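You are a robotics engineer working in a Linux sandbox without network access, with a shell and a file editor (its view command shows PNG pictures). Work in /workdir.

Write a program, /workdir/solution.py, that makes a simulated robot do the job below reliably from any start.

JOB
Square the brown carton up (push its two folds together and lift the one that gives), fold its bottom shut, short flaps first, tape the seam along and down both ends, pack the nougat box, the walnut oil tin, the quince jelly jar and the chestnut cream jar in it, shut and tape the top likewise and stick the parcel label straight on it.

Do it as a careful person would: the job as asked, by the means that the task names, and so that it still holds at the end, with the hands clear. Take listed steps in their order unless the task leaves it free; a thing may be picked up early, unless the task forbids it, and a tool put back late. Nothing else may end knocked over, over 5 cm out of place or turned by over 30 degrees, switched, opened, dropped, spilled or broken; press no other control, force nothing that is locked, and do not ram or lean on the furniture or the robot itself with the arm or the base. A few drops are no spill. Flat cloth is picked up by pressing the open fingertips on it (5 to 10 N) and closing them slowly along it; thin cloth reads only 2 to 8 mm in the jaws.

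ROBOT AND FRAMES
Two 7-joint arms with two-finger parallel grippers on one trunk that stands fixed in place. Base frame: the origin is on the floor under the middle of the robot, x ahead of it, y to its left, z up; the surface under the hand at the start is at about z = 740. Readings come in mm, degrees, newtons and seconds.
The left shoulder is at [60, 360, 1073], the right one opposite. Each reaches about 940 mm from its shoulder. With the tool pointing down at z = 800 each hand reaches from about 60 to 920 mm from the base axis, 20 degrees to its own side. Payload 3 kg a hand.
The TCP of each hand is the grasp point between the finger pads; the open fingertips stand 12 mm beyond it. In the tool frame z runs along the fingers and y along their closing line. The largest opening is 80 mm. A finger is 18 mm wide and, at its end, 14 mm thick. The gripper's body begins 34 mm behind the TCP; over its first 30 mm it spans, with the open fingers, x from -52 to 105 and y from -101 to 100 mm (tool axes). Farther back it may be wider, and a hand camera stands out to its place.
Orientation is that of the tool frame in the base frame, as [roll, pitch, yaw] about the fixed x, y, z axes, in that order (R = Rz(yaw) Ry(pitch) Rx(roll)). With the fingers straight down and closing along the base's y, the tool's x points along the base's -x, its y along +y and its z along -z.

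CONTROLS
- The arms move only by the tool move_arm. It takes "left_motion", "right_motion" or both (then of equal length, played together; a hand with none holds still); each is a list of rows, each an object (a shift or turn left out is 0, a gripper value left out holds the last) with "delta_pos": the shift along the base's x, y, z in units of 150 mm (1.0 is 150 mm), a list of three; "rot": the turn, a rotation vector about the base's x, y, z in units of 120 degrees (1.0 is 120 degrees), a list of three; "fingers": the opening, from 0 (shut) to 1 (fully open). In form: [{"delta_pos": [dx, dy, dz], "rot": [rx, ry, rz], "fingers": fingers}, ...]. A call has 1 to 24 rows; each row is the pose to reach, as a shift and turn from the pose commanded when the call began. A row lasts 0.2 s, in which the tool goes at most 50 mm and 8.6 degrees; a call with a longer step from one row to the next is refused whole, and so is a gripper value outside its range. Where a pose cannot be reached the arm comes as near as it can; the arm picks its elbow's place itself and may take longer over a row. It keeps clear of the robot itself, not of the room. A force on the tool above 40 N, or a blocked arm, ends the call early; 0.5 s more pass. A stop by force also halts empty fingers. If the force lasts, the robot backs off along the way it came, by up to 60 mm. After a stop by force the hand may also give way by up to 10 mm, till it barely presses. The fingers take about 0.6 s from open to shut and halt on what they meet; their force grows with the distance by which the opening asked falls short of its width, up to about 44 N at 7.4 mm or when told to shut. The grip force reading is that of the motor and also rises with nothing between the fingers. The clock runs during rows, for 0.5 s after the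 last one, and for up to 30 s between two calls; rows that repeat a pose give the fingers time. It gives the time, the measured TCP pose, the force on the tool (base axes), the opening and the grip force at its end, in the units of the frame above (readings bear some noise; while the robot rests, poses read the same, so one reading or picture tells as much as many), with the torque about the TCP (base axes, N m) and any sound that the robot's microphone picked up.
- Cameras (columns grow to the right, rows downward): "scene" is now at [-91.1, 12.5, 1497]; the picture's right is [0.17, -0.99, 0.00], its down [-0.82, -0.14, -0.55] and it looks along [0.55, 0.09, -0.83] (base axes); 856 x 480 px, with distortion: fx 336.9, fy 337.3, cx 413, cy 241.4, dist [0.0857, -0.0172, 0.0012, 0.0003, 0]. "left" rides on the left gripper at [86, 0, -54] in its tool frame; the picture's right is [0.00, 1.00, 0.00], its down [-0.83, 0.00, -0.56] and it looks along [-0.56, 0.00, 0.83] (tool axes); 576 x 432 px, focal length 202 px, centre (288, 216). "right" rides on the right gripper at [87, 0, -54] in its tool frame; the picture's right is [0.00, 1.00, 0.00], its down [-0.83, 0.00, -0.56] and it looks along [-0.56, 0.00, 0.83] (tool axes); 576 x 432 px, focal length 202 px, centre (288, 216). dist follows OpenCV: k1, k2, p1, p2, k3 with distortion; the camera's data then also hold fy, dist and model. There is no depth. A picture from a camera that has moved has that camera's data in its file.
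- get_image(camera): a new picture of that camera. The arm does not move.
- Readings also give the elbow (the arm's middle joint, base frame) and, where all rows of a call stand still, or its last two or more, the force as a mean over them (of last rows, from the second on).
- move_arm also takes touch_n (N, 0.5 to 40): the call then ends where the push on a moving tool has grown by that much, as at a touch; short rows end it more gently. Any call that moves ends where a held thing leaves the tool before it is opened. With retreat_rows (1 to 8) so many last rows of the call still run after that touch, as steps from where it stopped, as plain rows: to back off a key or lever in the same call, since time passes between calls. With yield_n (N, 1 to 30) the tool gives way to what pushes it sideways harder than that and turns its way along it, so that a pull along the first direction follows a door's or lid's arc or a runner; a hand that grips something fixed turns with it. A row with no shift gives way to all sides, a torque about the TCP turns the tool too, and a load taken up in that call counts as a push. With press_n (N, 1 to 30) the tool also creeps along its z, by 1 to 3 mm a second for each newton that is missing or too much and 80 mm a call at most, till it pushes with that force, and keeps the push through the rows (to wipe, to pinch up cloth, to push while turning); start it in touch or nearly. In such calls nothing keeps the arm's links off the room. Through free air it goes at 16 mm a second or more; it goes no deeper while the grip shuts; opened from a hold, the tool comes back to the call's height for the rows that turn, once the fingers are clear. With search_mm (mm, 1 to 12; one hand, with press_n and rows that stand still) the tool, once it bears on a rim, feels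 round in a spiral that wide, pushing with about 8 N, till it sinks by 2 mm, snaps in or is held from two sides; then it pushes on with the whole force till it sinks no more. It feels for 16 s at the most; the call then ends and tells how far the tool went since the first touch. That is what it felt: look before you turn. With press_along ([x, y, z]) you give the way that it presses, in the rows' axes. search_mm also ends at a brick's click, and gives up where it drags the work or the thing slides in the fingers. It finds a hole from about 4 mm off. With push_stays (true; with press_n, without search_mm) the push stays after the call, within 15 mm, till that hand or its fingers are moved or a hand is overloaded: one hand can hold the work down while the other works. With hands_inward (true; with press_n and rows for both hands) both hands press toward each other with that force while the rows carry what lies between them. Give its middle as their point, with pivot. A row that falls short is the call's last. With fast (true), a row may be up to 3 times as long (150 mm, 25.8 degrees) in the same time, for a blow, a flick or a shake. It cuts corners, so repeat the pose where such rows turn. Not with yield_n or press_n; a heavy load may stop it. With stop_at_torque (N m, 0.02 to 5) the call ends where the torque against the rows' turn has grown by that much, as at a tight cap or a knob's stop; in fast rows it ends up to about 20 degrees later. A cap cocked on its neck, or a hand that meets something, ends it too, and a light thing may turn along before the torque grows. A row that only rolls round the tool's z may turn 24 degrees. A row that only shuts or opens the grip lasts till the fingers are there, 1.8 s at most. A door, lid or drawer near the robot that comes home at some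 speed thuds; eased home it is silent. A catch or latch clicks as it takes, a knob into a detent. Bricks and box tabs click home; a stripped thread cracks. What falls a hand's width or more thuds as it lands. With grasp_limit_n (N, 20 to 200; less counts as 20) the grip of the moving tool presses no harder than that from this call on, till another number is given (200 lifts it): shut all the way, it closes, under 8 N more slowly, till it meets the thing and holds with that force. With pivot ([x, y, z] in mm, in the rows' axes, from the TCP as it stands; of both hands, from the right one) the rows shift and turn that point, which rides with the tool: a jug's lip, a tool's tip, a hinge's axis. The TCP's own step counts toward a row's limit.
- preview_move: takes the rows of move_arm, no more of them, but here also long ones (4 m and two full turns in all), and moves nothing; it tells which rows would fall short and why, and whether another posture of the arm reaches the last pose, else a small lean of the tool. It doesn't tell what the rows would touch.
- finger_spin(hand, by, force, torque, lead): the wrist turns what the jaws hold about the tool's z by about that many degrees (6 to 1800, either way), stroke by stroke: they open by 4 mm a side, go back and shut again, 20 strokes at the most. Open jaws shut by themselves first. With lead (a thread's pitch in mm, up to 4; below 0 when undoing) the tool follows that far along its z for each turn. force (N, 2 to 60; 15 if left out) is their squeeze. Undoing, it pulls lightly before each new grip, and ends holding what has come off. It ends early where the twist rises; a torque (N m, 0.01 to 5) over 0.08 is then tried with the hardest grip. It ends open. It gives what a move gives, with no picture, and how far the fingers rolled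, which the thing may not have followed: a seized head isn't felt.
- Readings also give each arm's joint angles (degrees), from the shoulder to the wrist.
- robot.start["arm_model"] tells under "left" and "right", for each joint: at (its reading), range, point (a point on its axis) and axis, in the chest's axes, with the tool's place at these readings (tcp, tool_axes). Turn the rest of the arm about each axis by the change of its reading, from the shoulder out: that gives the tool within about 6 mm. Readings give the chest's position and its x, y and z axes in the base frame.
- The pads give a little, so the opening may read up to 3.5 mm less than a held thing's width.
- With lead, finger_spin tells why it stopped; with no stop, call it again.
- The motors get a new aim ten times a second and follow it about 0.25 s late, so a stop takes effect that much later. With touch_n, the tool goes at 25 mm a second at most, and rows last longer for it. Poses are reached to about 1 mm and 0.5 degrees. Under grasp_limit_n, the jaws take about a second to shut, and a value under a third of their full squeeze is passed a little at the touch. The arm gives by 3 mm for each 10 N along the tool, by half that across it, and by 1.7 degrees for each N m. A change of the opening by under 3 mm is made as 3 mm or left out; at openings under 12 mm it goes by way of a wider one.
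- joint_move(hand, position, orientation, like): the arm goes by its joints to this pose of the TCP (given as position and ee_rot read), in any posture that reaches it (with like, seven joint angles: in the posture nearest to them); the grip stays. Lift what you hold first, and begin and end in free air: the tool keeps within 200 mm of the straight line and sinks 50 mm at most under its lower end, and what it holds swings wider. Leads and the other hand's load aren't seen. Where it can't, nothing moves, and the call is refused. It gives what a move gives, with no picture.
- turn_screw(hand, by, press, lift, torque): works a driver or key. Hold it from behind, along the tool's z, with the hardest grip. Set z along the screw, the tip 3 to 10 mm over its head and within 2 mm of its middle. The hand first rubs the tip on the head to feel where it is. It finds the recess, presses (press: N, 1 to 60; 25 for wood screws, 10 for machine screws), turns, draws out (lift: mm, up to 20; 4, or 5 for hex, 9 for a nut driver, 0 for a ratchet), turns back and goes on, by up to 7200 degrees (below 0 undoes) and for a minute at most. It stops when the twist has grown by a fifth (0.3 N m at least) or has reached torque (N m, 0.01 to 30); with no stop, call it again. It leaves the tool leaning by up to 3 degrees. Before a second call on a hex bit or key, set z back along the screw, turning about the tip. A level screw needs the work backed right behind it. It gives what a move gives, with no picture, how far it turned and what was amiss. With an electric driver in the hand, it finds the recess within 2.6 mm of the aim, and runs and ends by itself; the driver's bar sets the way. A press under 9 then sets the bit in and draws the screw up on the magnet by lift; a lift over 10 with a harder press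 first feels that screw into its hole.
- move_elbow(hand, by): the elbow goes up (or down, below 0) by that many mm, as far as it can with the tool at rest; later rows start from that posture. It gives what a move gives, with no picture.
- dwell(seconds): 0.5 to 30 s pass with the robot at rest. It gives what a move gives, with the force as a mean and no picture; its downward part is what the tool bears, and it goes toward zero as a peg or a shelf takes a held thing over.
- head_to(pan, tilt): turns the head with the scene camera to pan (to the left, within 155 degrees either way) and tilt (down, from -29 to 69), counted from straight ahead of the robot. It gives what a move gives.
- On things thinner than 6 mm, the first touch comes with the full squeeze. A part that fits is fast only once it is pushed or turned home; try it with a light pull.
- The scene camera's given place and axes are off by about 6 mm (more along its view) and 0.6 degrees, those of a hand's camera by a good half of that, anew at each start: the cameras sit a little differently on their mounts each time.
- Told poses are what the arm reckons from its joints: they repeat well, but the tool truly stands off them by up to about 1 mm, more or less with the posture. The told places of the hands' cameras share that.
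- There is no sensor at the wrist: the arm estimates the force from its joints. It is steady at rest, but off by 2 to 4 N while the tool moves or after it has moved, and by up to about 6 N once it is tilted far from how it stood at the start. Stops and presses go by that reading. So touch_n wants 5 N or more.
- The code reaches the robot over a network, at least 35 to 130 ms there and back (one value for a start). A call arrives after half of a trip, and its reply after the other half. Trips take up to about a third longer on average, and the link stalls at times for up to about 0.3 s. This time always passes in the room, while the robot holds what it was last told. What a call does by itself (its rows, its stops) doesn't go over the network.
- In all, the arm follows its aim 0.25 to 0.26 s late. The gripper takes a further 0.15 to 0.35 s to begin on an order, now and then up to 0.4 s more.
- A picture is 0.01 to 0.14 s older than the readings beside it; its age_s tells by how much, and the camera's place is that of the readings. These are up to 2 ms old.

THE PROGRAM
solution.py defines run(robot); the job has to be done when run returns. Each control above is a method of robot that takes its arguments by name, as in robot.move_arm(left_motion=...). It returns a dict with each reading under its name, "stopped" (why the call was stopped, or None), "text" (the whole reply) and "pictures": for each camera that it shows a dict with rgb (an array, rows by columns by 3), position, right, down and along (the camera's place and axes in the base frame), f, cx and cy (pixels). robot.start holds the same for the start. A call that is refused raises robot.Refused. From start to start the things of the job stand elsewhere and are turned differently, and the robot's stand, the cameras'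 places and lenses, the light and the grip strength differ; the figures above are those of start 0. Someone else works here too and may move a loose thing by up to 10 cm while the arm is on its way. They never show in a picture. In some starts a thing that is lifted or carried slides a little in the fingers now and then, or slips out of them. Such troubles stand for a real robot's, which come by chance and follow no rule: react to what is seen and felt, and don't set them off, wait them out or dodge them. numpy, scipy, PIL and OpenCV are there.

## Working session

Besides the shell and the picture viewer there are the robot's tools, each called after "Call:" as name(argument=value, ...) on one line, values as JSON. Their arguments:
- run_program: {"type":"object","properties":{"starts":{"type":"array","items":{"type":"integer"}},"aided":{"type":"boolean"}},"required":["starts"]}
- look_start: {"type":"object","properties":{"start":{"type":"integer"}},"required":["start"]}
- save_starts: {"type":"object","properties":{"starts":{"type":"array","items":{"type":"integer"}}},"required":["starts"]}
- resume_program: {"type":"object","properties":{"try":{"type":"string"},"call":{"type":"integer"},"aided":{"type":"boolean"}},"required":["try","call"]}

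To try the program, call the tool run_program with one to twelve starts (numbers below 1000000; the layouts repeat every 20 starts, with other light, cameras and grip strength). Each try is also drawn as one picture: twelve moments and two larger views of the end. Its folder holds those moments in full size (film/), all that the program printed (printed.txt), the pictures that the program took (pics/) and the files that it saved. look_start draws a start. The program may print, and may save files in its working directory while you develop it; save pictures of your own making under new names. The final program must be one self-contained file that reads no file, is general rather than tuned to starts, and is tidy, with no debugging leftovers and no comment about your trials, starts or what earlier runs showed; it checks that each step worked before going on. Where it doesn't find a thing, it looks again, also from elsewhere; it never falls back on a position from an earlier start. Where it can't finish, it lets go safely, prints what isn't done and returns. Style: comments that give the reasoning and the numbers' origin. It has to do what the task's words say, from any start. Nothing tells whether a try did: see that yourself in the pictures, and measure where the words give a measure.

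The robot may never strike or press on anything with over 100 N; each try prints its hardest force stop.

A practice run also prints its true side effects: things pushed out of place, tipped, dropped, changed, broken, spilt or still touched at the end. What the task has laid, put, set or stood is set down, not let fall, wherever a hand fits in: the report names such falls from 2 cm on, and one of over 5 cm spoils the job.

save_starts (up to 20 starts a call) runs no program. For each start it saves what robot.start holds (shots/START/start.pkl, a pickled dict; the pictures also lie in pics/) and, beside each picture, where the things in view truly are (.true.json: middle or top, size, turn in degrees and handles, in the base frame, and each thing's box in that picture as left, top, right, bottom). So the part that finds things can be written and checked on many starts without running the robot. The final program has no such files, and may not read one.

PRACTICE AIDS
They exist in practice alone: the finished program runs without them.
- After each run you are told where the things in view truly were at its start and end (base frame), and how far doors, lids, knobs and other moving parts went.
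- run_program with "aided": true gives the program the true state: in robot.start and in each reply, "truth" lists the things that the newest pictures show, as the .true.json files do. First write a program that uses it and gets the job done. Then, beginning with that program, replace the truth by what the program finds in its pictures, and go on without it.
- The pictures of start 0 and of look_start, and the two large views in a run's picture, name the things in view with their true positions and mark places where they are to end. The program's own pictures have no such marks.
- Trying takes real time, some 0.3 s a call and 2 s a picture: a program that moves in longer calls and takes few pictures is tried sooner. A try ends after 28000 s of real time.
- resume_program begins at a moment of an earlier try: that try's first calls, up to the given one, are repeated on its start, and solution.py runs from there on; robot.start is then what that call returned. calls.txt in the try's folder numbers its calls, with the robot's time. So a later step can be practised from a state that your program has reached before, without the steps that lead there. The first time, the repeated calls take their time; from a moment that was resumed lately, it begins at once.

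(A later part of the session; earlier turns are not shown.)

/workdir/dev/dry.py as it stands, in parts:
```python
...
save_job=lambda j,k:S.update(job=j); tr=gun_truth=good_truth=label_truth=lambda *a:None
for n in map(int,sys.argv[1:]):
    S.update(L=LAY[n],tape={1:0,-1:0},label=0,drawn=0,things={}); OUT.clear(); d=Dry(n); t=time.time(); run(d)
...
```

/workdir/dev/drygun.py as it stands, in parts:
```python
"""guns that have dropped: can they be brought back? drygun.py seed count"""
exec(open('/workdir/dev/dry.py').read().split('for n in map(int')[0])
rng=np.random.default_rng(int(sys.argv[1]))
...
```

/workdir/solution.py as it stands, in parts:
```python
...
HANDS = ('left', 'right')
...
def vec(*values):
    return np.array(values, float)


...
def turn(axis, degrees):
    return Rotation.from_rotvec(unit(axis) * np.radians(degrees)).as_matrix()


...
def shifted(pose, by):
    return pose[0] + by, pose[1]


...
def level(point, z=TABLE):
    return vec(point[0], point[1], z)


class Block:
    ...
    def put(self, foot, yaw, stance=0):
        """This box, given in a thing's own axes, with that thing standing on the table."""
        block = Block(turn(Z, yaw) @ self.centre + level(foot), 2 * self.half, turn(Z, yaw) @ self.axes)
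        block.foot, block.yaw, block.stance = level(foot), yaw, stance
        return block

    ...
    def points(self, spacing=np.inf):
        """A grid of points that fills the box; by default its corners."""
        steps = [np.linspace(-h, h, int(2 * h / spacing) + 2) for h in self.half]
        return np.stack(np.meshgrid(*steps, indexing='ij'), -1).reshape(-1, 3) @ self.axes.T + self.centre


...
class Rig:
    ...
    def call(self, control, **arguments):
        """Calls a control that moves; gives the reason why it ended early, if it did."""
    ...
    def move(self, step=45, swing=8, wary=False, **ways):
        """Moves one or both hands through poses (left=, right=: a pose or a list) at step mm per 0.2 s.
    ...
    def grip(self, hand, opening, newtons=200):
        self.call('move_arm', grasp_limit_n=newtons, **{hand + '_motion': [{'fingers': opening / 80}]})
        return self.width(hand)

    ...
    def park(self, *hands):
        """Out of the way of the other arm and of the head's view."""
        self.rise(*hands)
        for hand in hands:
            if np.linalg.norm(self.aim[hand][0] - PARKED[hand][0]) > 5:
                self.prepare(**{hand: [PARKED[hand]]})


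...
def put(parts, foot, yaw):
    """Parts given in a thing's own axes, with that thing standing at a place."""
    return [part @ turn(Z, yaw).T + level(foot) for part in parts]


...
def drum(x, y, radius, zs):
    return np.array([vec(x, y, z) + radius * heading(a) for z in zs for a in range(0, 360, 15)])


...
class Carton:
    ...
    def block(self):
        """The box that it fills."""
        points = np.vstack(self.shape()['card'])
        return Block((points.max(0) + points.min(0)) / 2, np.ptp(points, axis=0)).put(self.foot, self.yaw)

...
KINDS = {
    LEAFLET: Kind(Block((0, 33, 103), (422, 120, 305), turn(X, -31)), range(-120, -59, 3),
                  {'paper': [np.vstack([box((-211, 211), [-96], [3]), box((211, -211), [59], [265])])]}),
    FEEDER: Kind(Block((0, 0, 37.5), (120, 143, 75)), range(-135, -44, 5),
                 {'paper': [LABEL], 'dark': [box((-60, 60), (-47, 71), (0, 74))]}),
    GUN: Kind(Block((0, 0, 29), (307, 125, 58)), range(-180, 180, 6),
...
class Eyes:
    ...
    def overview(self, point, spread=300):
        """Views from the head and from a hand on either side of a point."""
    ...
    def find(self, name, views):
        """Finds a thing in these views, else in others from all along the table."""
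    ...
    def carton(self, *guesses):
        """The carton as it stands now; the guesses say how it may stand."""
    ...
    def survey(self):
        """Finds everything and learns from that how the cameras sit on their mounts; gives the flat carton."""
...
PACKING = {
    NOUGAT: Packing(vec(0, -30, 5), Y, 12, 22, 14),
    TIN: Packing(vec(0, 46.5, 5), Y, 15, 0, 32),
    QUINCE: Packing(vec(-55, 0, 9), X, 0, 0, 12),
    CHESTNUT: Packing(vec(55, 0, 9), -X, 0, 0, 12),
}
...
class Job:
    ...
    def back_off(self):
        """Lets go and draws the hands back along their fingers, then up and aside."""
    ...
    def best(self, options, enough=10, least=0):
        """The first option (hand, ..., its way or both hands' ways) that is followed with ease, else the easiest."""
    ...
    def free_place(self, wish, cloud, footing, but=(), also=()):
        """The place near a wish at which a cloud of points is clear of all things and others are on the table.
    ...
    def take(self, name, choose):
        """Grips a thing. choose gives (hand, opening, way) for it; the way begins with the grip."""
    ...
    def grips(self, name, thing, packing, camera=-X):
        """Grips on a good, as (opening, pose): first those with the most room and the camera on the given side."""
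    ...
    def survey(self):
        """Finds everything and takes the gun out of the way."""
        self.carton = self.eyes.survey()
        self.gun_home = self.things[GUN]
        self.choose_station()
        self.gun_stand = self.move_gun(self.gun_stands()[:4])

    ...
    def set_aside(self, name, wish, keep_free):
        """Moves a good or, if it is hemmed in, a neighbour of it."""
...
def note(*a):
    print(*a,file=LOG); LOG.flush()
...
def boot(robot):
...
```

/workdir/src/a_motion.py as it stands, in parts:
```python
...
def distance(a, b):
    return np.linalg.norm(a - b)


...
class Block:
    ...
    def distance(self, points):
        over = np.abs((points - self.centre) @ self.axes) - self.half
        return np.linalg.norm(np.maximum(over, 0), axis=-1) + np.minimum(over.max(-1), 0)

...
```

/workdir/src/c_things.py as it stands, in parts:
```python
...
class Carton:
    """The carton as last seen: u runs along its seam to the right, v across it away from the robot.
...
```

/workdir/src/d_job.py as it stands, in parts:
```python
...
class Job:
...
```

```bash
cd /workdir && cat dev/rs | head -30; cat dev/final; cat dev/aid.py | head -120 | cut -c1-220
```

```text
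#!/usr/bin/env python3
# rs [TRYDIR STEP] [until=K] : builds the development solution.py, optionally resuming from a checkpoint
import sys,glob,pickle,base64,os
os.chdir('/workdir')
s=''.join(open(f).read() for f in sorted(glob.glob('src/[a-d]_*.py'))+['dev/aid.py'])
a=[x for x in sys.argv[1:] if '=' not in x]
for x in sys.argv[1:]:
    if '=' in x: s+='\n%s=%s\n'%(x.split("=")[0].upper(),x.split("=",1)[1])
if a:
    d=sorted(glob.glob('runs/%s*'%a[0]))[0]; raw=open(f'{d}/ck_{a[1]}.pkl','rb').read()
    s+='\nRESUME=%r\n'%base64.b64encode(raw); print(os.path.basename(d),'call',pickle.loads(raw)['n'])
open('solution.py','w').write(s); compile(s,'solution.py','exec')
#!/usr/bin/env python3
# builds the clean solution.py
import glob,re,os
os.chdir('/workdir')
s=''.join(open(f).read() for f in sorted(glob.glob('src/[a-e]_*.py')))
s=re.sub(r'(?m)^ *(note|tr|gun_truth|good_truth|label_truth|gun_note)\(.*\n','',s)
open('solution.py','w').write(s); compile(s,'solution.py','exec')
print(len(s.split('\n')),'lines; long:',[i+1 for i,l in enumerate(s.split('\n')) if len(l)>120])

# ---- development aids
import re, pickle, time, traceback, warnings, base64
warnings.filterwarnings('ignore')
np.set_printoptions(precision=1,suppress=True,linewidth=200)
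LOG=open('log.txt','w'); KNOWN={}; DATA=[]; RESUME=None; ROBOT=[None]
def note(*a):
    print(*a,file=LOG); LOG.flush()
def truth(rep):
    t=rep.get('truth') or []
    if isinstance(t,dict): t=t['things']
    return {x['name']:x for x in t}
def true_carton(like):
    """the true carton in the stance of like"""
    g=lambda n:vec(*KNOWN['brown carton'+n]['centre'])
    l,r,f,k=g(' left wall'),g(' right wall'),g(''),g(' back wall'); mid=(l+r+f+k)/4
    u=heading(KNOWN['brown carton']['yaw']); u=u if u@like.u>0 else -u
    c=like.but(foot=mid,yaw=like.yaw+wrap(bearing(u)-like.yaw)); skew=KNOWN['brown carton left wall']['now']
    flaps=[]
    for side in SIDES:
        m,_,out,_,h=c.but(skew=skew).wall(side); p=m+c.axes[:,2]*(h+20)
        n=min((n for n in KNOWN if n.endswith(' flap')),key=lambda n:np.linalg.norm(vec(*KNOWN[n]['centre'])-p))
        flaps.append(KNOWN[n]['now'])
    return c.but(skew=skew,flaps=flaps)
def versus(eyes,name,got):
    try:
        if name=='carton':
            t=true_carton(got); return 'ERR',(got.foot-t.foot)[:2],round(got.yaw-t.yaw,1),round(got.skew-t.skew,1),got.flaps-t.flaps
        t=KNOWN[{'tape gun':'red tape gun'}.get(name,name)]; p=vec(*t['centre'][:2])
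        if name==FEEDER: p=p-heading(t['yaw']+90)[:2]*12.4
        return 'ERR',got[:2]-p,0 if 'jar' in name else round(wrap(got[2]-t['yaw'],180),1)
    except KeyError: return ()
class Counted:
    def __init__(s,r,n=0): s.r=r; s.n=n; s.start=r.start; s.Refused=r.Refused; KNOWN.update(truth(r.start))
    def __getattr__(s,k):
        def f(**kw):
            assert s.n<CAP,"call cap"; out=getattr(s.r,k)(**kw); s.n+=1; s.last=out; T=truth(out)
            for n,t in T.items():
                if n in KNOWN and 'carton' not in n and np.linalg.norm(vec(*t['centre'])-KNOWN[n]['centre'])>12 and abs(t['centre'][2]-KNOWN[n]['centre'][2])<2 and t['foot_top_z'][0]<742: note('  MOVED #%d'%s.n,n,KNOWN[n
            KNOWN.update(T)
            for l in out['text'].split('\n'):
                if l.startswith('heard') and not re.fullmatch(r'heard:( rip,?)+',l): note('  #%d'%s.n,l[:80])
            if out.get('stopped'): note('  #%d STOP'%s.n,out['stopped'][:150])
            return out
        return f
_view=Eyes.view
def _saving(self,name):
    v=_view(self,name); p=self.rig.robot.last['pictures'][name]
    DATA.append(dict(n=self.rig.robot.n,name=name,told=v.told,error=v.error.copy(),tone=self.table_tones[name],clear=np.packbits(v.clear>0.5),truth=pickle.dumps(KNOWN),pic={k:x for k,x in p.items() if k!='rgb'}))
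    with open('views.pkl','ab') as f: pickle.dump(DATA[-1],f)
    return v
Eyes.view=_saving
def tr(rig,tag=''):
    f=KNOWN.get('brown carton'); fl=' / '.join(' '.join('%s%.0f'%(s[0],KNOWN.get('brown carton %s %s flap'%(s,end),{'now':0})['now']) for s in SIDES) for end in('bottom','top')) if f else ''
    note('   ',tag,'#%d'%rig.robot.n,f and (KNOWN['brown carton left wall']['now'],f['centre'],f['yaw'],f['tilt']),fl,'L',rig.force('left').round(),'R',rig.force('right').round())

def gun_truth(rig,grip):
    g=KNOWN.get('red tape gun')
    if g:
        p,R=compose(rig.pose('right'),inverse(grip)); c,h=(R.T@(vec(*x)-p)-Z*29 for x in(g['centre'],g['handles'][0]))
        note('    gun in hand: centre err',c,'roller side err %.1f'%(c[2]+(c[2]-h[2])*141.5/93),rig.force('right').round())
def good_truth(rig,carton,name):
    g=KNOWN.get(name)
    if g: note('    packed',name,turn(Z,-carton.yaw)@(vec(*g['centre'])-carton.foot),g['yaw'],g['tilt'],g['foot_top_z'])
def label_truth(rig,tag):
    l=KNOWN.get('parcel label')
    if l: note('    label',tag,l['centre'],l['yaw'],l['tilt'],l['foot_top_z'],rig.force('left').round())
def save_job(job,k):
    e=job.eyes; B=lambda b:b and dict(b.__dict__)
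    pickle.dump(dict(n=job.rig.robot.n,k=k,start={a:b for a,b in job.rig.robot.first.items() if a not in('pictures','truth')},things={n:B(b) for n,b in job.things.items()},
        table=B(e.table),errors=e.errors,tones=e.table_tones,mounts=e.mounts,home=B(job.gun_home),stand=job.gun_stand,station=job.station,known=KNOWN,
        carton={n:getattr(job.carton,n) for n in('foot','yaw','lying','shut_below','shut_above','skew','flaps')}),open('ck_%d.pkl'%k,'wb'))
def boot(robot):
    r=Counted(robot); r.first=robot.start
    if not RESUME: return Job(r),0
    S=pickle.loads(base64.b64decode(RESUME)); r.n=S['n']; r.first=S['start']; KNOWN.update(S['known'])
    def B(d):
        b=Block.__new__(Block); b.stance=0; b.__dict__.update(d); return b
    r.start={**S['start'],**r.dwell(seconds=.5)}; r.start['arm_model']=S['start']['arm_model']
    r.start['pictures']={h:dict(position=X,right=X,down=Y,along=Z) for h in HANDS}
    job=Job(r); e=job.eyes; job.things.update({n:B(d) for n,d in S['things'].items()})
    e.table,e.errors,e.table_tones,e.mounts=B(S['table']),S['errors'],S['tones'],S['mounts']
    job.gun_home,job.station,job.carton=B(S["home"]),S["station"],Carton(**S['carton'])
    job.gun_stand=S.get('stand') or (job.things[GUN].foot,job.things[GUN].yaw); job.things['oddments']=Block((250,-535,60),(110,170,120)).put(e.table.foot,0)
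    if CALL:
        r.get_image(camera='scene')
        r.n=CALL+1; job.carton=true_carton(job.carton.but(**STANCE))
    for n in FIX: t=KNOWN[n]; job.things[n]=KINDS[n].body.put(t['centre'],t['yaw'])
    job.carton=e.carton(job.carton)
    return job,S['k']
CAP=2300; UNTIL=99; CALL=0; STANCE={}; FIX=[]
def run(robot):
    t0=time.time(); job=None
    try:
        job,first=boot(robot)
        for k,(what,step) in enumerate(job.steps()):
            if k<first: continue
            if k>=UNTIL: return
            note('==',k,what,'#%d'%job.rig.robot.n,'%.0fs'%(time.time()-t0)); step(); save_job(job,k+1)
        job.tidy_up(); note('DONE #%d'%job.rig.robot.n,'%.0fs'%(time.time()-t0),job.rig.reply.get('t'))
    except Trouble as e: note('GAVE UP',e)
    except Exception: note(traceback.format_exc()[-900:])
def gun_note(rig,tag):
    g=KNOWN.get('red tape gun')
    if g: note('    gun',tag,'#%d'%rig.robot.n,g['centre'],g['yaw'],g['tilt'],g['foot_top_z'],rig.aim['right'][0],rig.force('right').round(),rig.width('right'))
```

```bash
cd /workdir && sed -i "s#glob.glob('src/\[a-d\]_\*.py')#glob.glob(os.environ.get('SRC','src')+'/[a-d]_*.py')#" dev/rs && python3 - <<'E'
s=open('/workdir/dev/dry.py').read()
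s=s.replace("for n in map(int,sys.argv[1:]):","""if os.environ.get('ONLY')=='pack':
    def _skip(j): j.carton=Carton(j.station,-90,lying=False,shut_below=True,flaps=[-45,0,-45,0]); OUT.clear()
    Job.set_long_flaps=lambda *a,**k:0; Job.tidy_up=lambda j:0; Job.steps=lambda j:[('',j.survey),('',lambda:_skip(j)),('',j.pack)]
    _carry=Job.carry
    def _c(j,name,choose):
        def ch(t):
            o=choose(t); w=o[2]; S['w']='%s %s h%.0f d%.0f'%(name[:3],o[0][0],w[1][0][2]-w[0][0][2],distance(w[1][0],w[3][0])); return o
        _carry(j,name,ch); OUT.append(S['w'])
    Job.carry=_c
for n in map(int,sys.argv[1:]):""")
open('/workdir/dev/dry.py','w').write(s)
E
export ONLY=pack; SRC=dev/src_110 dev/dd 0 4 8 16 19 13 15 1 | cut -c1-330; echo; dev/dd 0 4 8 16 19 13 15 1 | cut -c1-330
```

```text
0 (21s): stow:best0=0; aside nougat box; nou r h100 d236; nou l h228 d281; wal l h213 d534; qui r h198 d353; che r h198 d548
8 (19s): stow:best0=0; aside nougat box; nou l h100 d224; nou l h228 d264; wal l h213 d512; qui r h198 d529; che r h198 d440
19 (40s): stow:best0=0; aside nougat box; move_good:best0=0; slide [ -18 -142.]; nou l h228 d299; stow:best12=0; aside walnut oil tin; wal l h15 d246; wal r h213 d284; stow:best24=2; aside quince jelly jar; qui l h15 d221; qui r h198 d232; stow:best24=0; aside chestnut cream jar; che l h15 d308; che r h198 d328 | HITS {'slide_aw
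15 (17s): stow:best0=0; aside nougat box; nou l h100 d241; nou l h228 d262; wal l h213 d366; qui r h198 d437; che l h198 d421 | HITS {'slide_away/noug': -7}
4 (58s): stow:best0=0; aside nougat box; move_good:best0=0; slide_away:best0=0; aside walnut oil tin; wal r h15 d40; wal r h15 d28; aside quince jelly jar; qui r h15 d201; slide [-71 -24.]; nou l h228 d445; wal l h213 d320; qui r h198 d618; che r h198 d624 | HITS {'slide_away/noug': -7}
16 (25s): stow:best0=0; aside nougat box; move_good:best0=0; slide [ 5 23.]; nou l h228 d566; wal r h213 d568; qui r h198 d365; che r h198 d446 | HITS {'slide_away/noug': -7}
13 (18s): stow:best0=0; aside nougat box; nou l h100 d242; nou l h228 d282; wal l h213 d272; qui l h198 d488; che l h198 d428
1 (17s): stow:best0=0; aside nougat box; move_good:best0=0; slide [ 11 -142.]; nou l h228 d262; wal l h213 d260; qui r h198 d453; che l h198 d386 | HITS {'slide_away/labe': -2, 'slide_away/noug': -7}

0 (25s): stow:best0=0; aside nougat box; nou r h100 d236; nou l h228 d169; wal l h95 d240; qui r h15 d159; che r h15 d246
8 (24s): stow:best0=0; aside nougat box; nou l h100 d224; nou l h228 d159; wal l h95 d231; qui r h15 d318; che r h15 d198
19 (42s): stow:best0=0; aside nougat box; move_good:best0=0; slide [ -18 -142.]; nou l h228 d179; stow:best12=0; aside walnut oil tin; wal l h15 d246; wal r h213 d170; stow:best24=2; aside quince jelly jar; qui l h15 d221; qui r h95 d104; stow:best24=0; aside chestnut cream jar; che l h15 d308; che r h15 d98 | HITS {'slide_away/
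15 (18s): stow:best0=0; aside nougat box; nou l h100 d241; nou l h228 d157; wal l h95 d110; qui r h95 d262; che l h15 d190 | HITS {'slide_away/noug': -7}
4 (55s): stow:best0=0; aside nougat box; move_good:best0=0; slide_away:best0=0; aside walnut oil tin; wal r h15 d40; wal r h15 d28; aside quince jelly jar; qui r h15 d201; slide [-71 -24.]; nou l h95 d200; wal l h213 d192; qui r h95 d371; che r h95 d374 | HITS {'slide_away/noug': -7}
16 (29s): stow:best0=0; aside nougat box; move_good:best0=0; slide [ 5 23.]; nou l h95 d255; wal r h95 d256; qui r h15 d110; che l h95 d201 | HITS {'slide_away/noug': -7}
13 (19s): stow:best0=0; aside nougat box; nou l h100 d242; nou l h228 d169; wal l h213 d163; qui l h95 d293; che l h15 d193
1 (18s): stow:best0=0; aside nougat box; move_good:best0=0; slide [ 11 -142.]; nou l h228 d157; wal l h213 d156; qui r h95 d272; che l h15 d116 | HITS {'slide_away/labe': -2, 'slide_away/noug': -7}
```

```bash
cd /workdir && grep -h FELL runs/*/log.txt | sort | cut -c1-150; grep -l "slipped from" runs/*/printed.txt | tr '\n' ' '; cat dev/t_mishap.py | head -50 | cut -c1-240
```

```text
FELL chestnut cream jar 140 from [346. 247.] [363.0, 237.0, 766.0] 123.0 94 [728.0, 805.0] #77
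FELL chestnut cream jar 140 from [429. 268.] [419.0, 238.0, 771.0] 84.0 0 [740.0, 802.0] #78
FELL chestnut cream jar 190 from [389. 140.] [401.0, 100.0, 771.0] 113.0 0 [740.0, 802.0] #78
FELL chestnut cream jar 190 from [537. 259.] [539.0, 258.0, 962.0] 123.0 1 [930.0, 993.0] #74
FELL chestnut cream jar 90 from [400. 101.] [381.0, 68.0, 771.0] 113.0 0 [740.0, 802.0] #173
FELL chestnut cream jar 90 from [417. 238.] [434.0, 208.0, 771.0] 84.0 0 [740.0, 802.0] #196
FELL chestnut cream jar 90 from [480. 122.] [464.0, 91.0, 771.0] -71.0 0 [740.0, 802.0] #78
FELL nougat box 190 from [400. 289.] [380.0, 238.0, 757.0] 75.0 0 [740.0, 774.0] #152
FELL nougat box 190 from [437. 339.] [427.0, 310.0, 757.0] 41.0 0 [740.0, 774.0] #146
FELL nougat box 90 from [319. 277.] [320.0, 214.0, 757.0] 118.0 0 [740.0, 774.0] #148
FELL nougat box 90 from [371. 123.] [374.0, 145.0, 757.0] -99.0 0 [740.0, 774.0] #152
FELL nougat box 90 from [410. 295.] [416.0, 293.0, 757.0] -16.0 0 [740.0, 774.0] #168
FELL quince jelly jar 190 from [290. 110.] [272.0, 60.0, 771.0] -90.0 0 [740.0, 802.0] #100
FELL quince jelly jar 190 from [426. 378.] [427.0, 378.0, 771.0] -137.0 0 [740.0, 802.0] #100
FELL quince jelly jar 90 from [326.  80.] [332.0, 95.0, 766.0] -28.0 90 [730.0, 802.0] #100
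FELL quince jelly jar 90 from [349. 124.] [336.0, 48.0, 766.0] -178.0 98 [726.0, 806.0] #103
FELL quince jelly jar 90 from [473. 275.] [468.0, 255.0, 771.0] -117.0 0 [740.0, 802.0] #104
FELL walnut oil tin 190 from [425. 104.] [421.0, 78.0, 773.0] -62.0 0 [740.0, 807.0] #126
FELL walnut oil tin 190 from [428.  78.] [412.0, 51.0, 773.0] 15.0 0 [740.0, 807.0] #190
FELL walnut oil tin 190 from [436. 119.] [428.0, 78.0, 773.0] 15.0 0 [740.0, 807.0] #124
FELL walnut oil tin 190 from [481. 168.] [482.0, 168.0, 773.0] 150.0 0 [740.0, 807.0] #126
FELL walnut oil tin 90 from [292. 269.] [291.0, 214.0, 773.0] 111.0 0 [740.0, 807.0] #126
FELL walnut oil tin 90 from [419.  78.] [430.0, 49.0, 777.0] -25.0 9 [740.0, 814.0] #174
FELL walnut oil tin 90 from [429. -19.] [414.0, -68.0, 773.0] -166.0 0 [740.0, 807.0] #152
FELL walnut oil tin 90 from [439.  29.] [430.0, -18.0, 773.0] -167.0 0 [740.0, 807.0] #130
runs/107_start71/printed.txt runs/107_start74/printed.txt runs/107_start75/printed.txt runs/107_start76/printed.txt runs/107_start78/printed.txt runs/107_start80/printed.txt runs/107_start81/printed.txt runs/107_start82/printed.txt runs/110_start104/printed.txt runs/110_start114/printed.txt 
# ---- practice: lets go of the load at a random row
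HOLD={}; RNG=[None]; P_GUN=.4; P_GOOD=.4; SEED=0
_take=Job.take
def take(job,name,choose):
    r=_take(job,name,choose); HOLD.clear()
    if RNG[0] is None: RNG[0]=np.random.default_rng(int(abs(job.rig.robot.first['left_position'][0]*10+job.carton.foot[0]*1000))+SEED)
    g=RNG[0]; who=inspect.stack(0)[1].function
    if who!='turn_gun_over' and g.random()<(P_GUN if name==GUN else P_GOOD) and job.attempt<6:
        n={'lay_strip':190,'carry_gun':40,'carry':50}[who]; HOLD.update(hand=r[0],name=name,left=int(g.integers(2,n)),who=who); HOLD['at']=HOLD['left']
    return r
import inspect
Job.take=take
_grip=Rig.grip
def grip(rig,*a,**k): HOLD.clear(); return _grip(rig,*a,**k)
Rig.grip=grip
_call=Rig.call
def call(rig,control,**a):
    h=HOLD.get('hand'); rows=a.get('%s_motion'%h)
    if rows and control=='move_arm':
        if HOLD['left']<len(rows):
            k=HOLD['left']; H=dict(HOLD); HOLD.clear(); w=rig.width(h); rows=rows[:k+3]
            rows[k]=dict(rows[k],fingers=min(1,(w+7)/80)); _call(rig,'move_arm',**{h+'_motion':rows}); rig.aim[h]=rig.pose(h)
            _call(rig,'dwell',seconds=.6); _call(rig,'move_arm',**{h+'_motion':[{'fingers':41/80 if H['name']==NOUGAT else 0}]})
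            note('DROP',H['name'],H['who'],H['at'],'#%d'%rig.robot.n,rig.aim[h][0].round(),rig.width(h))
            return 'the held thing left the tool (practice)'
        HOLD['left']-=len(rows)
    return _call(rig,control,**a)
Rig.call=call
```

```bash
cd /workdir && cat > dev/t_jar.py <<'E'

def topple(job,name,rng):
    rig=job.rig
    def ch(thing):
        def opts():
            for hand in HANDS:
                for o,g in sorted(job.grips(name,thing,PACKING[name])[:8],key=lambda x:rng.random()):
                    spot=job.free_place(vec(rng.uniform(400,560),rng.uniform(-100,350)),drum(0,0,90,[10]),drum(0,0,120,[0]),but=[name],also=[job.carton.block()])
                    if spot is None: continue
                    R=turn(g[1][:,1],rng.choice([-50,50]))@g[1]
                    yield hand,o,[g,shifted(g,Z*100),(level(spot,900),R),(level(spot,830),R)]
        return job.best(opts())
    rig.park(*HANDS); hand,o,way=job.take(name,ch)
    rig.move(step=25,**{hand:way[1:]}); rig.grip(hand,80); rig.call('dwell',seconds=3); job.back_off()
    job.things[name]=KINDS[name].body.put(way[-1][0],0); job.eyes.lost.add(name)
    job.eyes.overview(way[-1][0],200); g=KNOWN[name]
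    note('FELL',name,g['centre'],g['yaw'],g['tilt'],g['foot_top_z'],'#%d'%rig.robot.n)
def run(robot):
    job,_=boot(robot); job.survey(); job.eyes.screen=job.carton.block().points(50)
    rng=np.random.default_rng(int(abs(job.carton.foot[0]*100)))
    for name in (QUINCE,CHESTNUT):
        try:
            topple(job,name,rng)
            for k in range(4):
                t=job.eyes.find(name,job.eyes.overview(job.things[name].foot,250)); g=KNOWN[name]
                note('SEEN',t.stance,t.foot[:2],round(t.yaw),'true',g['centre'],g['yaw'],g['tilt'],'#%d'%job.rig.robot.n)
                if not t.stance: break
                try: job.set_aside(name,vec(job.station[0],job.station[1]+280,740),job.carton.block().points(25))
                except Trouble as e: note('TROUBLE',e)
                job.back_off()
        except Trouble as e: note('FAILED',name,e); job.back_off()
        except Exception: note(traceback.format_exc()[-500:])
E
dev/rs; cat dev/t_jar.py >> solution.py
```

```text
(no output)
```

Call:
run_program(starts=[0,3,6,7,9,17], aided=true)

```text
start 0: the program ran to its end; ended at 618 s after 325 calls; force stops 0; side effects: pc quince is still touched; picture: runs/111_start0/film.png
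truly, at the start (base frame, mm): brown carton middle [420.0, -57.0, 742.0], turned -92.0 degrees; nougat box middle [260.0, 105.0, 757.0], turned -107.0 degrees; brown carton inside top [376.0, -56.0, 818.0], turned -92.0 degrees; walnut oil tin middle [510.0, 254.0, 773.0], turned -23.0 degrees; quince jelly jar middle [346.0, 102.0, 771.0], turned 167.0 degrees; chestnut cream jar middle [334.0, 205.0, 771.0], turned 157.0 degrees; parcel label middle [468.0, 135.0, 815.0], turned -79.0 degrees; leaflet middle [712.0, -142.0, 873.0], turned -91.0 degrees; brown carton back top flap middle [504.0, -210.0, 751.0], turned to 0.0 degrees (shut 90.0, open 0.0); label feeder middle [506.0, 142.0, 777.0], turned -79.0 degrees; brown carton front top flap middle [509.0, -60.0, 742.0], turned to 0.0 degrees (shut 90.0, open 0.0); brown carton left top flap middle [506.0, -25.0, 748.0], turned to 0.0 degrees (shut 90.0, open 0.0); brown carton back wall middle [416.0, -207.0, 751.0], turned to 178.0 degrees (shut 90.0, open 0.0); brown carton left wall middle [421.0, -22.0, 748.0], turned to 2.0 degrees (shut 90.0, open 0.0); red tape gun middle [402.0, -414.0, 769.0], turned 13.0 degrees; brown carton back bottom flap middle [327.0, -204.0, 751.0], turned to 0.0 degrees (shut 90.0, open 0.0)
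truly, at the end (base frame, mm): nougat box middle [280.0, 384.0, 757.0], turned -107.0 degrees; brown carton inside top [376.0, -56.0, 818.0], turned -92.0 degrees; walnut oil tin middle [550.0, 274.0, 773.0], turned -23.0 degrees; quince jelly jar middle [195.0, 413.0, 753.0], turned 125.0 degrees; chestnut cream jar middle [379.0, 218.0, 766.0], turned 154.0 degrees; parcel label middle [468.0, 135.0, 815.0], turned -79.0 degrees; label feeder middle [506.0, 142.0, 777.0], turned -79.0 degrees
truly, parts that move: brown carton back top flap turns from 90 (shut) to 0 (open) degrees: 0 at the start, 0 to 0 on the way, 0 at the end; brown carton front top flap turns from 90 (shut) to 0 (open) degrees: 0 at the start, 0 to 0 on the way, 0 at the end; brown carton left top flap turns from 90 (shut) to 0 (open) degrees: 0 at the start, 0 to 0 on the way, 0 at the end; brown carton back wall turns from 90 (shut) to 0 (open) degrees: 178 at the start, 178 to 178 on the way, 178 at the end; brown carton left wall turns from 90 (shut) to 0 (open) degrees: 2 at the start, 2 to 2 on the way, 2 at the end; brown carton back bottom flap turns from 90 (shut) to 0 (open) degrees: 0 at the start, 0 to 0 on the way, 0 at the end; brown carton right wall turns from 90 (shut) to 0 (open) degrees: 2 at the start, 2 to 2 on the way, 2 at the end; brown carton front bottom flap turns from 90 (shut) to 0 (open) degrees: 0 at the start, 0 to 0 on the way, 0 at the end

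start 3: the program ran to its end; ended at 498 s after 270 calls; force stops 0; side effects: pc quince broken; chestnut cream jar was let fall 4 cm into its place; picture: runs/111_start3/film.png
truly, at the start (base frame, mm): brown carton middle [559.0, -110.0, 742.0], turned -111.0 degrees; nougat box middle [510.0, 194.0, 757.0], turned 128.0 degrees; brown carton inside top [518.0, -94.0, 818.0], turned -111.0 degrees; walnut oil tin middle [547.0, 72.0, 773.0], turned -87.0 degrees; quince jelly jar middle [422.0, 58.0, 771.0], turned -117.0 degrees; chestnut cream jar middle [396.0, 141.0, 771.0], turned -4.0 degrees; parcel label middle [637.0, 147.0, 815.0], turned -115.0 degrees; label feeder middle [672.0, 131.0, 777.0], turned -115.0 degrees; brown carton back wall middle [504.0, -250.0, 751.0], turned to 178.0 degrees (shut 90.0, open 0.0); brown carton back top flap middle [587.0, -282.0, 751.0], turned to 0.0 degrees (shut 90.0, open 0.0); brown carton back bottom flap middle [422.0, -217.0, 751.0], turned to 0.0 degrees (shut 90.0, open 0.0); brown carton front top flap middle [642.0, -143.0, 742.0], turned to 0.0 degrees (shut 90.0, open 0.0); brown carton left wall middle [572.0, -77.0, 748.0], turned to 2.0 degrees (shut 90.0, open 0.0); brown carton left top flap middle [651.0, -108.0, 748.0], turned to 0.0 degrees (shut 90.0, open 0.0); brown carton front bottom flap middle [477.0, -78.0, 742.0], turned to 0.0 degrees (shut 90.0, open 0.0); brown carton left bottom flap middle [493.0, -46.0, 748.0], turned to 0.0 degrees (shut 90.0, open 0.0)
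truly, at the end (base frame, mm): nougat box middle [514.0, 195.0, 757.0], turned 125.0 degrees; brown carton inside top [518.0, -94.0, 818.0], turned -111.0 degrees; walnut oil tin middle [547.0, 72.0, 773.0], turned -87.0 degrees; quince jelly jar middle [10131.0, 6100.0, -60001.0], turned 92.0 degrees; chestnut cream jar middle [435.0, 180.0, 771.0], turned 90.0 degrees; parcel label middle [637.0, 147.0, 815.0], turned -115.0 degrees; brown carton left bottom flap middle [493.0, -46.0, 748.0], turned to 0.0 degrees (shut 90.0, open 0.0); brown carton front bottom flap middle [477.0, -78.0, 742.0], turned to 0.0 degrees (shut 90.0, open 0.0); brown carton left wall middle [572.0, -77.0, 748.0], turned to 2.0 degrees (shut 90.0, open 0.0); brown carton back bottom flap middle [422.0, -217.0, 751.0], turned to 0.0 degrees (shut 90.0, open 0.0); brown carton back wall middle [504.0, -250.0, 751.0], turned to 178.0 degrees (shut 90.0, open 0.0); brown carton left top flap middle [651.0, -108.0, 748.0], turned to 0.0 degrees (shut 90.0, open 0.0)
truly, parts that move: brown carton back wall turns from 90 (shut) to 0 (open) degrees: 178 at the start, 178 to 178 on the way, 178 at the end; brown carton back top flap turns from 90 (shut) to 0 (open) degrees: 0 at the start, 0 to 0 on the way, 0 at the end; brown carton back bottom flap turns from 90 (shut) to 0 (open) degrees: 0 at the start, 0 to 0 on the way, 0 at the end; brown carton front top flap turns from 90 (shut) to 0 (open) degrees: 0 at the start, 0 to 0 on the way, 0 at the end; brown carton left wall turns from 90 (shut) to 0 (open) degrees: 2 at the start, 2 to 2 on the way, 2 at the end; brown carton left top flap turns from 90 (shut) to 0 (open) degrees: 0 at the start, 0 to 0 on the way, 0 at the end; brown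 carton front bottom flap turns from 90 (shut) to 0 (open) degrees: 0 at the start, 0 to 0 on the way, 0 at the end; brown carton left bottom flap turns from 90 (shut) to 0 (open) degrees: 0 at the start, 0 to 0 on the way, 0 at the end

start 6: the program ran to its end; ended at 379 s after 207 calls; force stops 0; side effects: none; picture: runs/111_start6/film.png
truly, at the start (base frame, mm): brown carton middle [485.0, -125.0, 742.0], turned -90.0 degrees; nougat box middle [549.0, 222.0, 757.0], turned -14.0 degrees; brown carton inside top [440.0, -125.0, 818.0], turned -90.0 degrees; walnut oil tin middle [487.0, 105.0, 773.0], turned -118.0 degrees; quince jelly jar middle [373.0, 29.0, 771.0], turned -16.0 degrees; chestnut cream jar middle [436.0, 193.0, 771.0], turned 61.0 degrees; parcel label middle [593.0, 110.0, 815.0], turned -90.0 degrees; brown carton back top flap middle [574.0, -275.0, 751.0], turned to 0.0 degrees (shut 90.0, open 0.0); brown carton back wall middle [485.0, -275.0, 751.0], turned to 178.0 degrees (shut 90.0, open 0.0); label feeder middle [631.0, 110.0, 777.0], turned -90.0 degrees; leaflet middle [834.0, -200.0, 873.0], turned -90.0 degrees; brown carton front top flap middle [574.0, -125.0, 742.0], turned to 0.0 degrees (shut 90.0, open 0.0); brown carton left top flap middle [570.0, -90.0, 748.0], turned to 0.0 degrees (shut 90.0, open 0.0); brown carton back bottom flap middle [396.0, -275.0, 751.0], turned to 0.0 degrees (shut 90.0, open 0.0); brown carton left wall middle [485.0, -90.0, 748.0], turned to 2.0 degrees (shut 90.0, open 0.0); red tape gun middle [514.0, -526.0, 769.0], turned 10.0 degrees
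truly, at the end (base frame, mm): brown carton middle [485.0, -125.0, 742.0], turned -90.0 degrees; nougat box middle [549.0, 222.0, 757.0], turned -14.0 degrees; brown carton inside top [440.0, -125.0, 818.0], turned -90.0 degrees; walnut oil tin middle [487.0, 105.0, 773.0], turned -118.0 degrees; quince jelly jar middle [400.0, 49.0, 771.0], turned -158.0 degrees; chestnut cream jar middle [381.0, 150.0, 771.0], turned 60.0 degrees; parcel label middle [593.0, 110.0, 815.0], turned -90.0 degrees; brown carton left bottom flap middle [400.0, -90.0, 748.0], turned to 0.0 degrees (shut 90.0, open 0.0); brown carton front bottom flap middle [396.0, -125.0, 742.0], turned to 0.0 degrees (shut 90.0, open 0.0); brown carton left wall middle [485.0, -90.0, 748.0], turned to 2.0 degrees (shut 90.0, open 0.0); brown carton back bottom flap middle [396.0, -275.0, 751.0], turned to 0.0 degrees (shut 90.0, open 0.0); brown carton left top flap middle [570.0, -90.0, 748.0], turned to 0.0 degrees (shut 90.0, open 0.0); brown carton front top flap middle [574.0, -125.0, 742.0], turned to 0.0 degrees (shut 90.0, open 0.0); brown carton back wall middle [485.0, -275.0, 751.0], turned to 178.0 degrees (shut 90.0, open 0.0)
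truly, parts that move: brown carton back top flap turns from 90 (shut) to 0 (open) degrees: 0 at the start, 0 to 0 on the way, 0 at the end; brown carton back wall turns from 90 (shut) to 0 (open) degrees: 178 at the start, 178 to 178 on the way, 178 at the end; brown carton front top flap turns from 90 (shut) to 0 (open) degrees: 0 at the start, 0 to 0 on the way, 0 at the end; brown carton left top flap turns from 90 (shut) to 0 (open) degrees: 0 at the start, 0 to 0 on the way, 0 at the end; brown carton back bottom flap turns from 90 (shut) to 0 (open) degrees: 0 at the start, 0 to 0 on the way, 0 at the end; brown carton left wall turns from 90 (shut) to 0 (open) degrees: 2 at the start, 2 to 2 on the way, 2 at the end; brown carton front bottom flap turns from 90 (shut) to 0 (open) degrees: 0 at the start, 0 to 0 on the way, 0 at the end; brown carton right wall turns from 90 (shut) to 0 (open) degrees: 2 at the start, 2 to 2 on the way, 2 at the end

start 7: the program ran to its end; ended at 310 s after 171 calls; force stops 0; side effects: chestnut cream jar was let fall 3 cm into its place; picture: runs/111_start7/film.png
truly, at the start (base frame, mm): brown carton middle [421.0, -110.0, 742.0], turned -64.0 degrees; nougat box middle [330.0, 257.0, 757.0], turned 119.0 degrees; brown carton inside top [381.0, -130.0, 818.0], turned -64.0 degrees; walnut oil tin middle [427.0, 104.0, 773.0], turned -80.0 degrees; quince jelly jar middle [328.0, 80.0, 771.0], turned 30.0 degrees; chestnut cream jar middle [431.0, 268.0, 771.0], turned 85.0 degrees; parcel label middle [550.0, 133.0, 815.0], turned -82.0 degrees; leaflet middle [792.0, -160.0, 873.0], turned -83.0 degrees; brown carton back top flap middle [567.0, -207.0, 751.0], turned to 0.0 degrees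 (shut 90.0, open 0.0); label feeder middle [587.0, 139.0, 777.0], turned -82.0 degrees; brown carton back wall middle [487.0, -245.0, 751.0], turned to 178.0 degrees (shut 90.0, open 0.0); brown carton front top flap middle [501.0, -72.0, 742.0], turned to 0.0 degrees (shut 90.0, open 0.0); brown carton left top flap middle [483.0, -42.0, 748.0], turned to 0.0 degrees (shut 90.0, open 0.0); brown carton left wall middle [406.0, -79.0, 748.0], turned to 2.0 degrees (shut 90.0, open 0.0); brown carton back bottom flap middle [407.0, -284.0, 751.0], turned to 0.0 degrees (shut 90.0, open 0.0); brown carton front bottom flap middle [341.0, -149.0, 742.0], turned to 0.0 degrees (shut 90.0, open 0.0)
truly, at the end (base frame, mm): brown carton middle [421.0, -110.0, 742.0], turned -64.0 degrees; nougat box middle [330.0, 257.0, 757.0], turned 119.0 degrees; brown carton inside top [381.0, -130.0, 818.0], turned -64.0 degrees; walnut oil tin middle [427.0, 104.0, 773.0], turned -80.0 degrees; quince jelly jar middle [588.0, 0.0, 771.0], turned 26.0 degrees; chestnut cream jar middle [388.0, 156.0, 771.0], turned 84.0 degrees; parcel label middle [550.0, 133.0, 815.0], turned -82.0 degrees; brown carton left wall middle [406.0, -79.0, 748.0], turned to 2.0 degrees (shut 90.0, open 0.0); brown carton left bottom flap middle [330.0, -116.0, 748.0], turned to 0.0 degrees (shut 90.0, open 0.0); brown carton front bottom flap middle [341.0, -149.0, 742.0], turned to 0.0 degrees (shut 90.0, open 0.0); brown carton left top flap middle [483.0, -42.0, 748.0], turned to 0.0 degrees (shut 90.0, open 0.0); brown carton front top flap middle [501.0, -72.0, 742.0], turned to 0.0 degrees (shut 90.0, open 0.0); brown carton back wall middle [487.0, -245.0, 751.0], turned to 178.0 degrees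 (shut 90.0, open 0.0); brown carton back bottom flap middle [407.0, -284.0, 751.0], turned to 0.0 degrees (shut 90.0, open 0.0); brown carton back top flap middle [567.0, -207.0, 751.0], turned to 0.0 degrees (shut 90.0, open 0.0)
truly, parts that move: brown carton back top flap turns from 90 (shut) to 0 (open) degrees: 0 at the start, 0 to 0 on the way, 0 at the end; brown carton back wall turns from 90 (shut) to 0 (open) degrees: 178 at the start, 178 to 178 on the way, 178 at the end; brown carton front top flap turns from 90 (shut) to 0 (open) degrees: 0 at the start, 0 to 0 on the way, 0 at the end; brown carton left top flap turns from 90 (shut) to 0 (open) degrees: 0 at the start, 0 to 0 on the way, 0 at the end; brown carton left wall turns from 90 (shut) to 0 (open) degrees: 2 at the start, 2 to 2 on the way, 2 at the end; brown carton back bottom flap turns from 90 (shut) to 0 (open) degrees: 0 at the start, 0 to 0 on the way, 0 at the end; brown carton front bottom flap turns from 90 (shut) to 0 (open) degrees: 0 at the start, 0 to 0 on the way, 0 at the end; brown carton left bottom flap turns from 90 (shut) to 0 (open) degrees: 0 at the start, 0 to 0 on the way, 0 at the end

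start 9: the program ran to its end; ended at 442 s after 231 calls; force stops 0; side effects: none; picture: runs/111_start9/film.png
truly, at the start (base frame, mm): brown carton middle [535.0, -125.0, 742.0], turned -90.0 degrees; nougat box middle [557.0, 164.0, 757.0], turned 108.0 degrees; brown carton inside top [490.0, -125.0, 818.0], turned -90.0 degrees; walnut oil tin middle [568.0, 49.0, 773.0], turned 64.0 degrees; quince jelly jar middle [472.0, 117.0, 771.0], turned 51.0 degrees; chestnut cream jar middle [472.0, 238.0, 771.0], turned -177.0 degrees; parcel label middle [643.0, 110.0, 815.0], turned -90.0 degrees; brown carton back bottom flap middle [446.0, -275.0, 751.0], turned to 0.0 degrees (shut 90.0, open 0.0); brown carton back wall middle [535.0, -275.0, 751.0], turned to 178.0 degrees (shut 90.0, open 0.0); label feeder middle [681.0, 110.0, 777.0], turned -90.0 degrees; brown carton front bottom flap middle [446.0, -125.0, 742.0], turned to 0.0 degrees (shut 90.0, open 0.0); brown carton left bottom flap middle [450.0, -90.0, 748.0], turned to 0.0 degrees (shut 90.0, open 0.0); brown carton left wall middle [535.0, -90.0, 748.0], turned to 2.0 degrees (shut 90.0, open 0.0); brown carton back top flap middle [624.0, -275.0, 751.0], turned to 0.0 degrees (shut 90.0, open 0.0); brown carton front top flap middle [624.0, -125.0, 742.0], turned to 0.0 degrees (shut 90.0, open 0.0); brown carton left top flap middle [620.0, -90.0, 748.0], turned to 0.0 degrees (shut 90.0, open 0.0)
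truly, at the end (base frame, mm): brown carton middle [535.0, -125.0, 742.0], turned -90.0 degrees; nougat box middle [557.0, 164.0, 757.0], turned 108.0 degrees; brown carton inside top [490.0, -125.0, 818.0], turned -90.0 degrees; walnut oil tin middle [568.0, 49.0, 773.0], turned 64.0 degrees; quince jelly jar middle [462.0, 61.0, 771.0], turned 53.0 degrees; chestnut cream jar middle [422.0, 159.0, 771.0], turned -169.0 degrees; parcel label middle [643.0, 110.0, 815.0], turned -90.0 degrees; brown carton left bottom flap middle [450.0, -90.0, 748.0], turned to 0.0 degrees (shut 90.0, open 0.0); brown carton front bottom flap middle [446.0, -125.0, 742.0], turned to 0.0 degrees (shut 90.0, open 0.0); brown carton left wall middle [535.0, -90.0, 748.0], turned to 2.0 degrees (shut 90.0, open 0.0); brown carton back bottom flap middle [446.0, -275.0, 751.0], turned to 0.0 degrees (shut 90.0, open 0.0); brown carton left top flap middle [620.0, -90.0, 748.0], turned to 0.0 degrees (shut 90.0, open 0.0); brown carton back wall middle [535.0, -275.0, 751.0], turned to 178.0 degrees (shut 90.0, open 0.0); brown carton front top flap middle [624.0, -125.0, 742.0], turned to 0.0 degrees (shut 90.0, open 0.0)
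truly, parts that move: brown carton back bottom flap turns from 90 (shut) to 0 (open) degrees: 0 at the start, 0 to 0 on the way, 0 at the end; brown carton back wall turns from 90 (shut) to 0 (open) degrees: 178 at the start, 178 to 178 on the way, 178 at the end; brown carton front bottom flap turns from 90 (shut) to 0 (open) degrees: 0 at the start, 0 to 0 on the way, 0 at the end; brown carton left bottom flap turns from 90 (shut) to 0 (open) degrees: 0 at the start, 0 to 0 on the way, 0 at the end; brown carton left wall turns from 90 (shut) to 0 (open) degrees: 2 at the start, 2 to 2 on the way, 2 at the end; brown carton back top flap turns from 90 (shut) to 0 (open) degrees: 0 at the start, 0 to 0 on the way, 0 at the end; brown carton front top flap turns from 90 (shut) to 0 (open) degrees: 0 at the start, 0 to 0 on the way, 0 at the end; brown carton left top flap turns from 90 (shut) to 0 (open) degrees: 0 at the start, 0 to 0 on the way, 0 at the end

start 17: the program ran to its end; ended at 645 s after 379 calls; force stops 0; side effects: chestnut cream jar was let fall 4 cm into its place; picture: runs/111_start17/film.png
truly, at the start (base frame, mm): brown carton middle [525.0, -28.0, 742.0], turned -81.0 degrees; nougat box middle [374.0, 145.0, 757.0], turned -99.0 degrees; brown carton inside top [481.0, -35.0, 818.0], turned -81.0 degrees; walnut oil tin middle [482.0, 168.0, 773.0], turned 150.0 degrees; quince jelly jar middle [427.0, 378.0, 771.0], turned -137.0 degrees; chestnut cream jar middle [539.0, 259.0, 771.0], turned 123.0 degrees; parcel label middle [653.0, 197.0, 815.0], turned -96.0 degrees; brown carton back top flap middle [637.0, -161.0, 751.0], turned to 0.0 degrees (shut 90.0, open 0.0); leaflet middle [793.0, -116.0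, 873.0], turned -88.0 degrees; brown carton back wall middle [550.0, -176.0, 751.0], turned to 178.0 degrees (shut 90.0, open 0.0); brown carton back bottom flap middle [462.0, -190.0, 751.0], turned to 0.0 degrees (shut 90.0, open 0.0); brown carton front top flap middle [613.0, -13.0, 742.0], turned to 0.0 degrees (shut 90.0, open 0.0); brown carton left top flap middle [604.0, 21.0, 748.0], turned to 0.0 degrees (shut 90.0, open 0.0); brown carton left wall middle [520.0, 7.0, 748.0], turned to 2.0 degrees (shut 90.0, open 0.0); brown carton front bottom flap middle [438.0, -42.0, 742.0], turned to 0.0 degrees (shut 90.0, open 0.0); brown carton left bottom flap middle [436.0, -7.0, 748.0], turned to 0.0 degrees (shut 90.0, open 0.0)
truly, at the end (base frame, mm): brown carton middle [525.0, -28.0, 742.0], turned -81.0 degrees; nougat box middle [374.0, 145.0, 757.0], turned -99.0 degrees; brown carton inside top [481.0, -35.0, 818.0], turned -81.0 degrees; walnut oil tin middle [443.0, 448.0, 773.0], turned 151.0 degrees; quince jelly jar middle [409.0, 345.0, 766.0], turned -39.0 degrees; chestnut cream jar middle [542.0, 289.0, 766.0], turned -141.0 degrees; parcel label middle [653.0, 197.0, 815.0], turned -96.0 degrees; red tape gun middle [460.0, -700.0, 769.0], turned 170.0 degrees
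truly, parts that move: brown carton back top flap turns from 90 (shut) to 0 (open) degrees: 0 at the start, 0 to 0 on the way, 0 at the end; brown carton back wall turns from 90 (shut) to 0 (open) degrees: 178 at the start, 178 to 178 on the way, 178 at the end; brown carton back bottom flap turns from 90 (shut) to 0 (open) degrees: 0 at the start, 0 to 0 on the way, 0 at the end; brown carton front top flap turns from 90 (shut) to 0 (open) degrees: 0 at the start, 0 to 0 on the way, 0 at the end; brown carton left top flap turns from 90 (shut) to 0 (open) degrees: 0 at the start, 0 to 0 on the way, 0 at the end; brown carton left wall turns from 90 (shut) to 0 (open) degrees: 2 at the start, 2 to 2 on the way, 2 at the end; brown carton front bottom flap turns from 90 (shut) to 0 (open) degrees: 0 at the start, 0 to 0 on the way, 0 at the end; brown carton left bottom flap turns from 90 (shut) to 0 (open) degrees: 0 at the start, 0 to 0 on the way, 0 at the end
```

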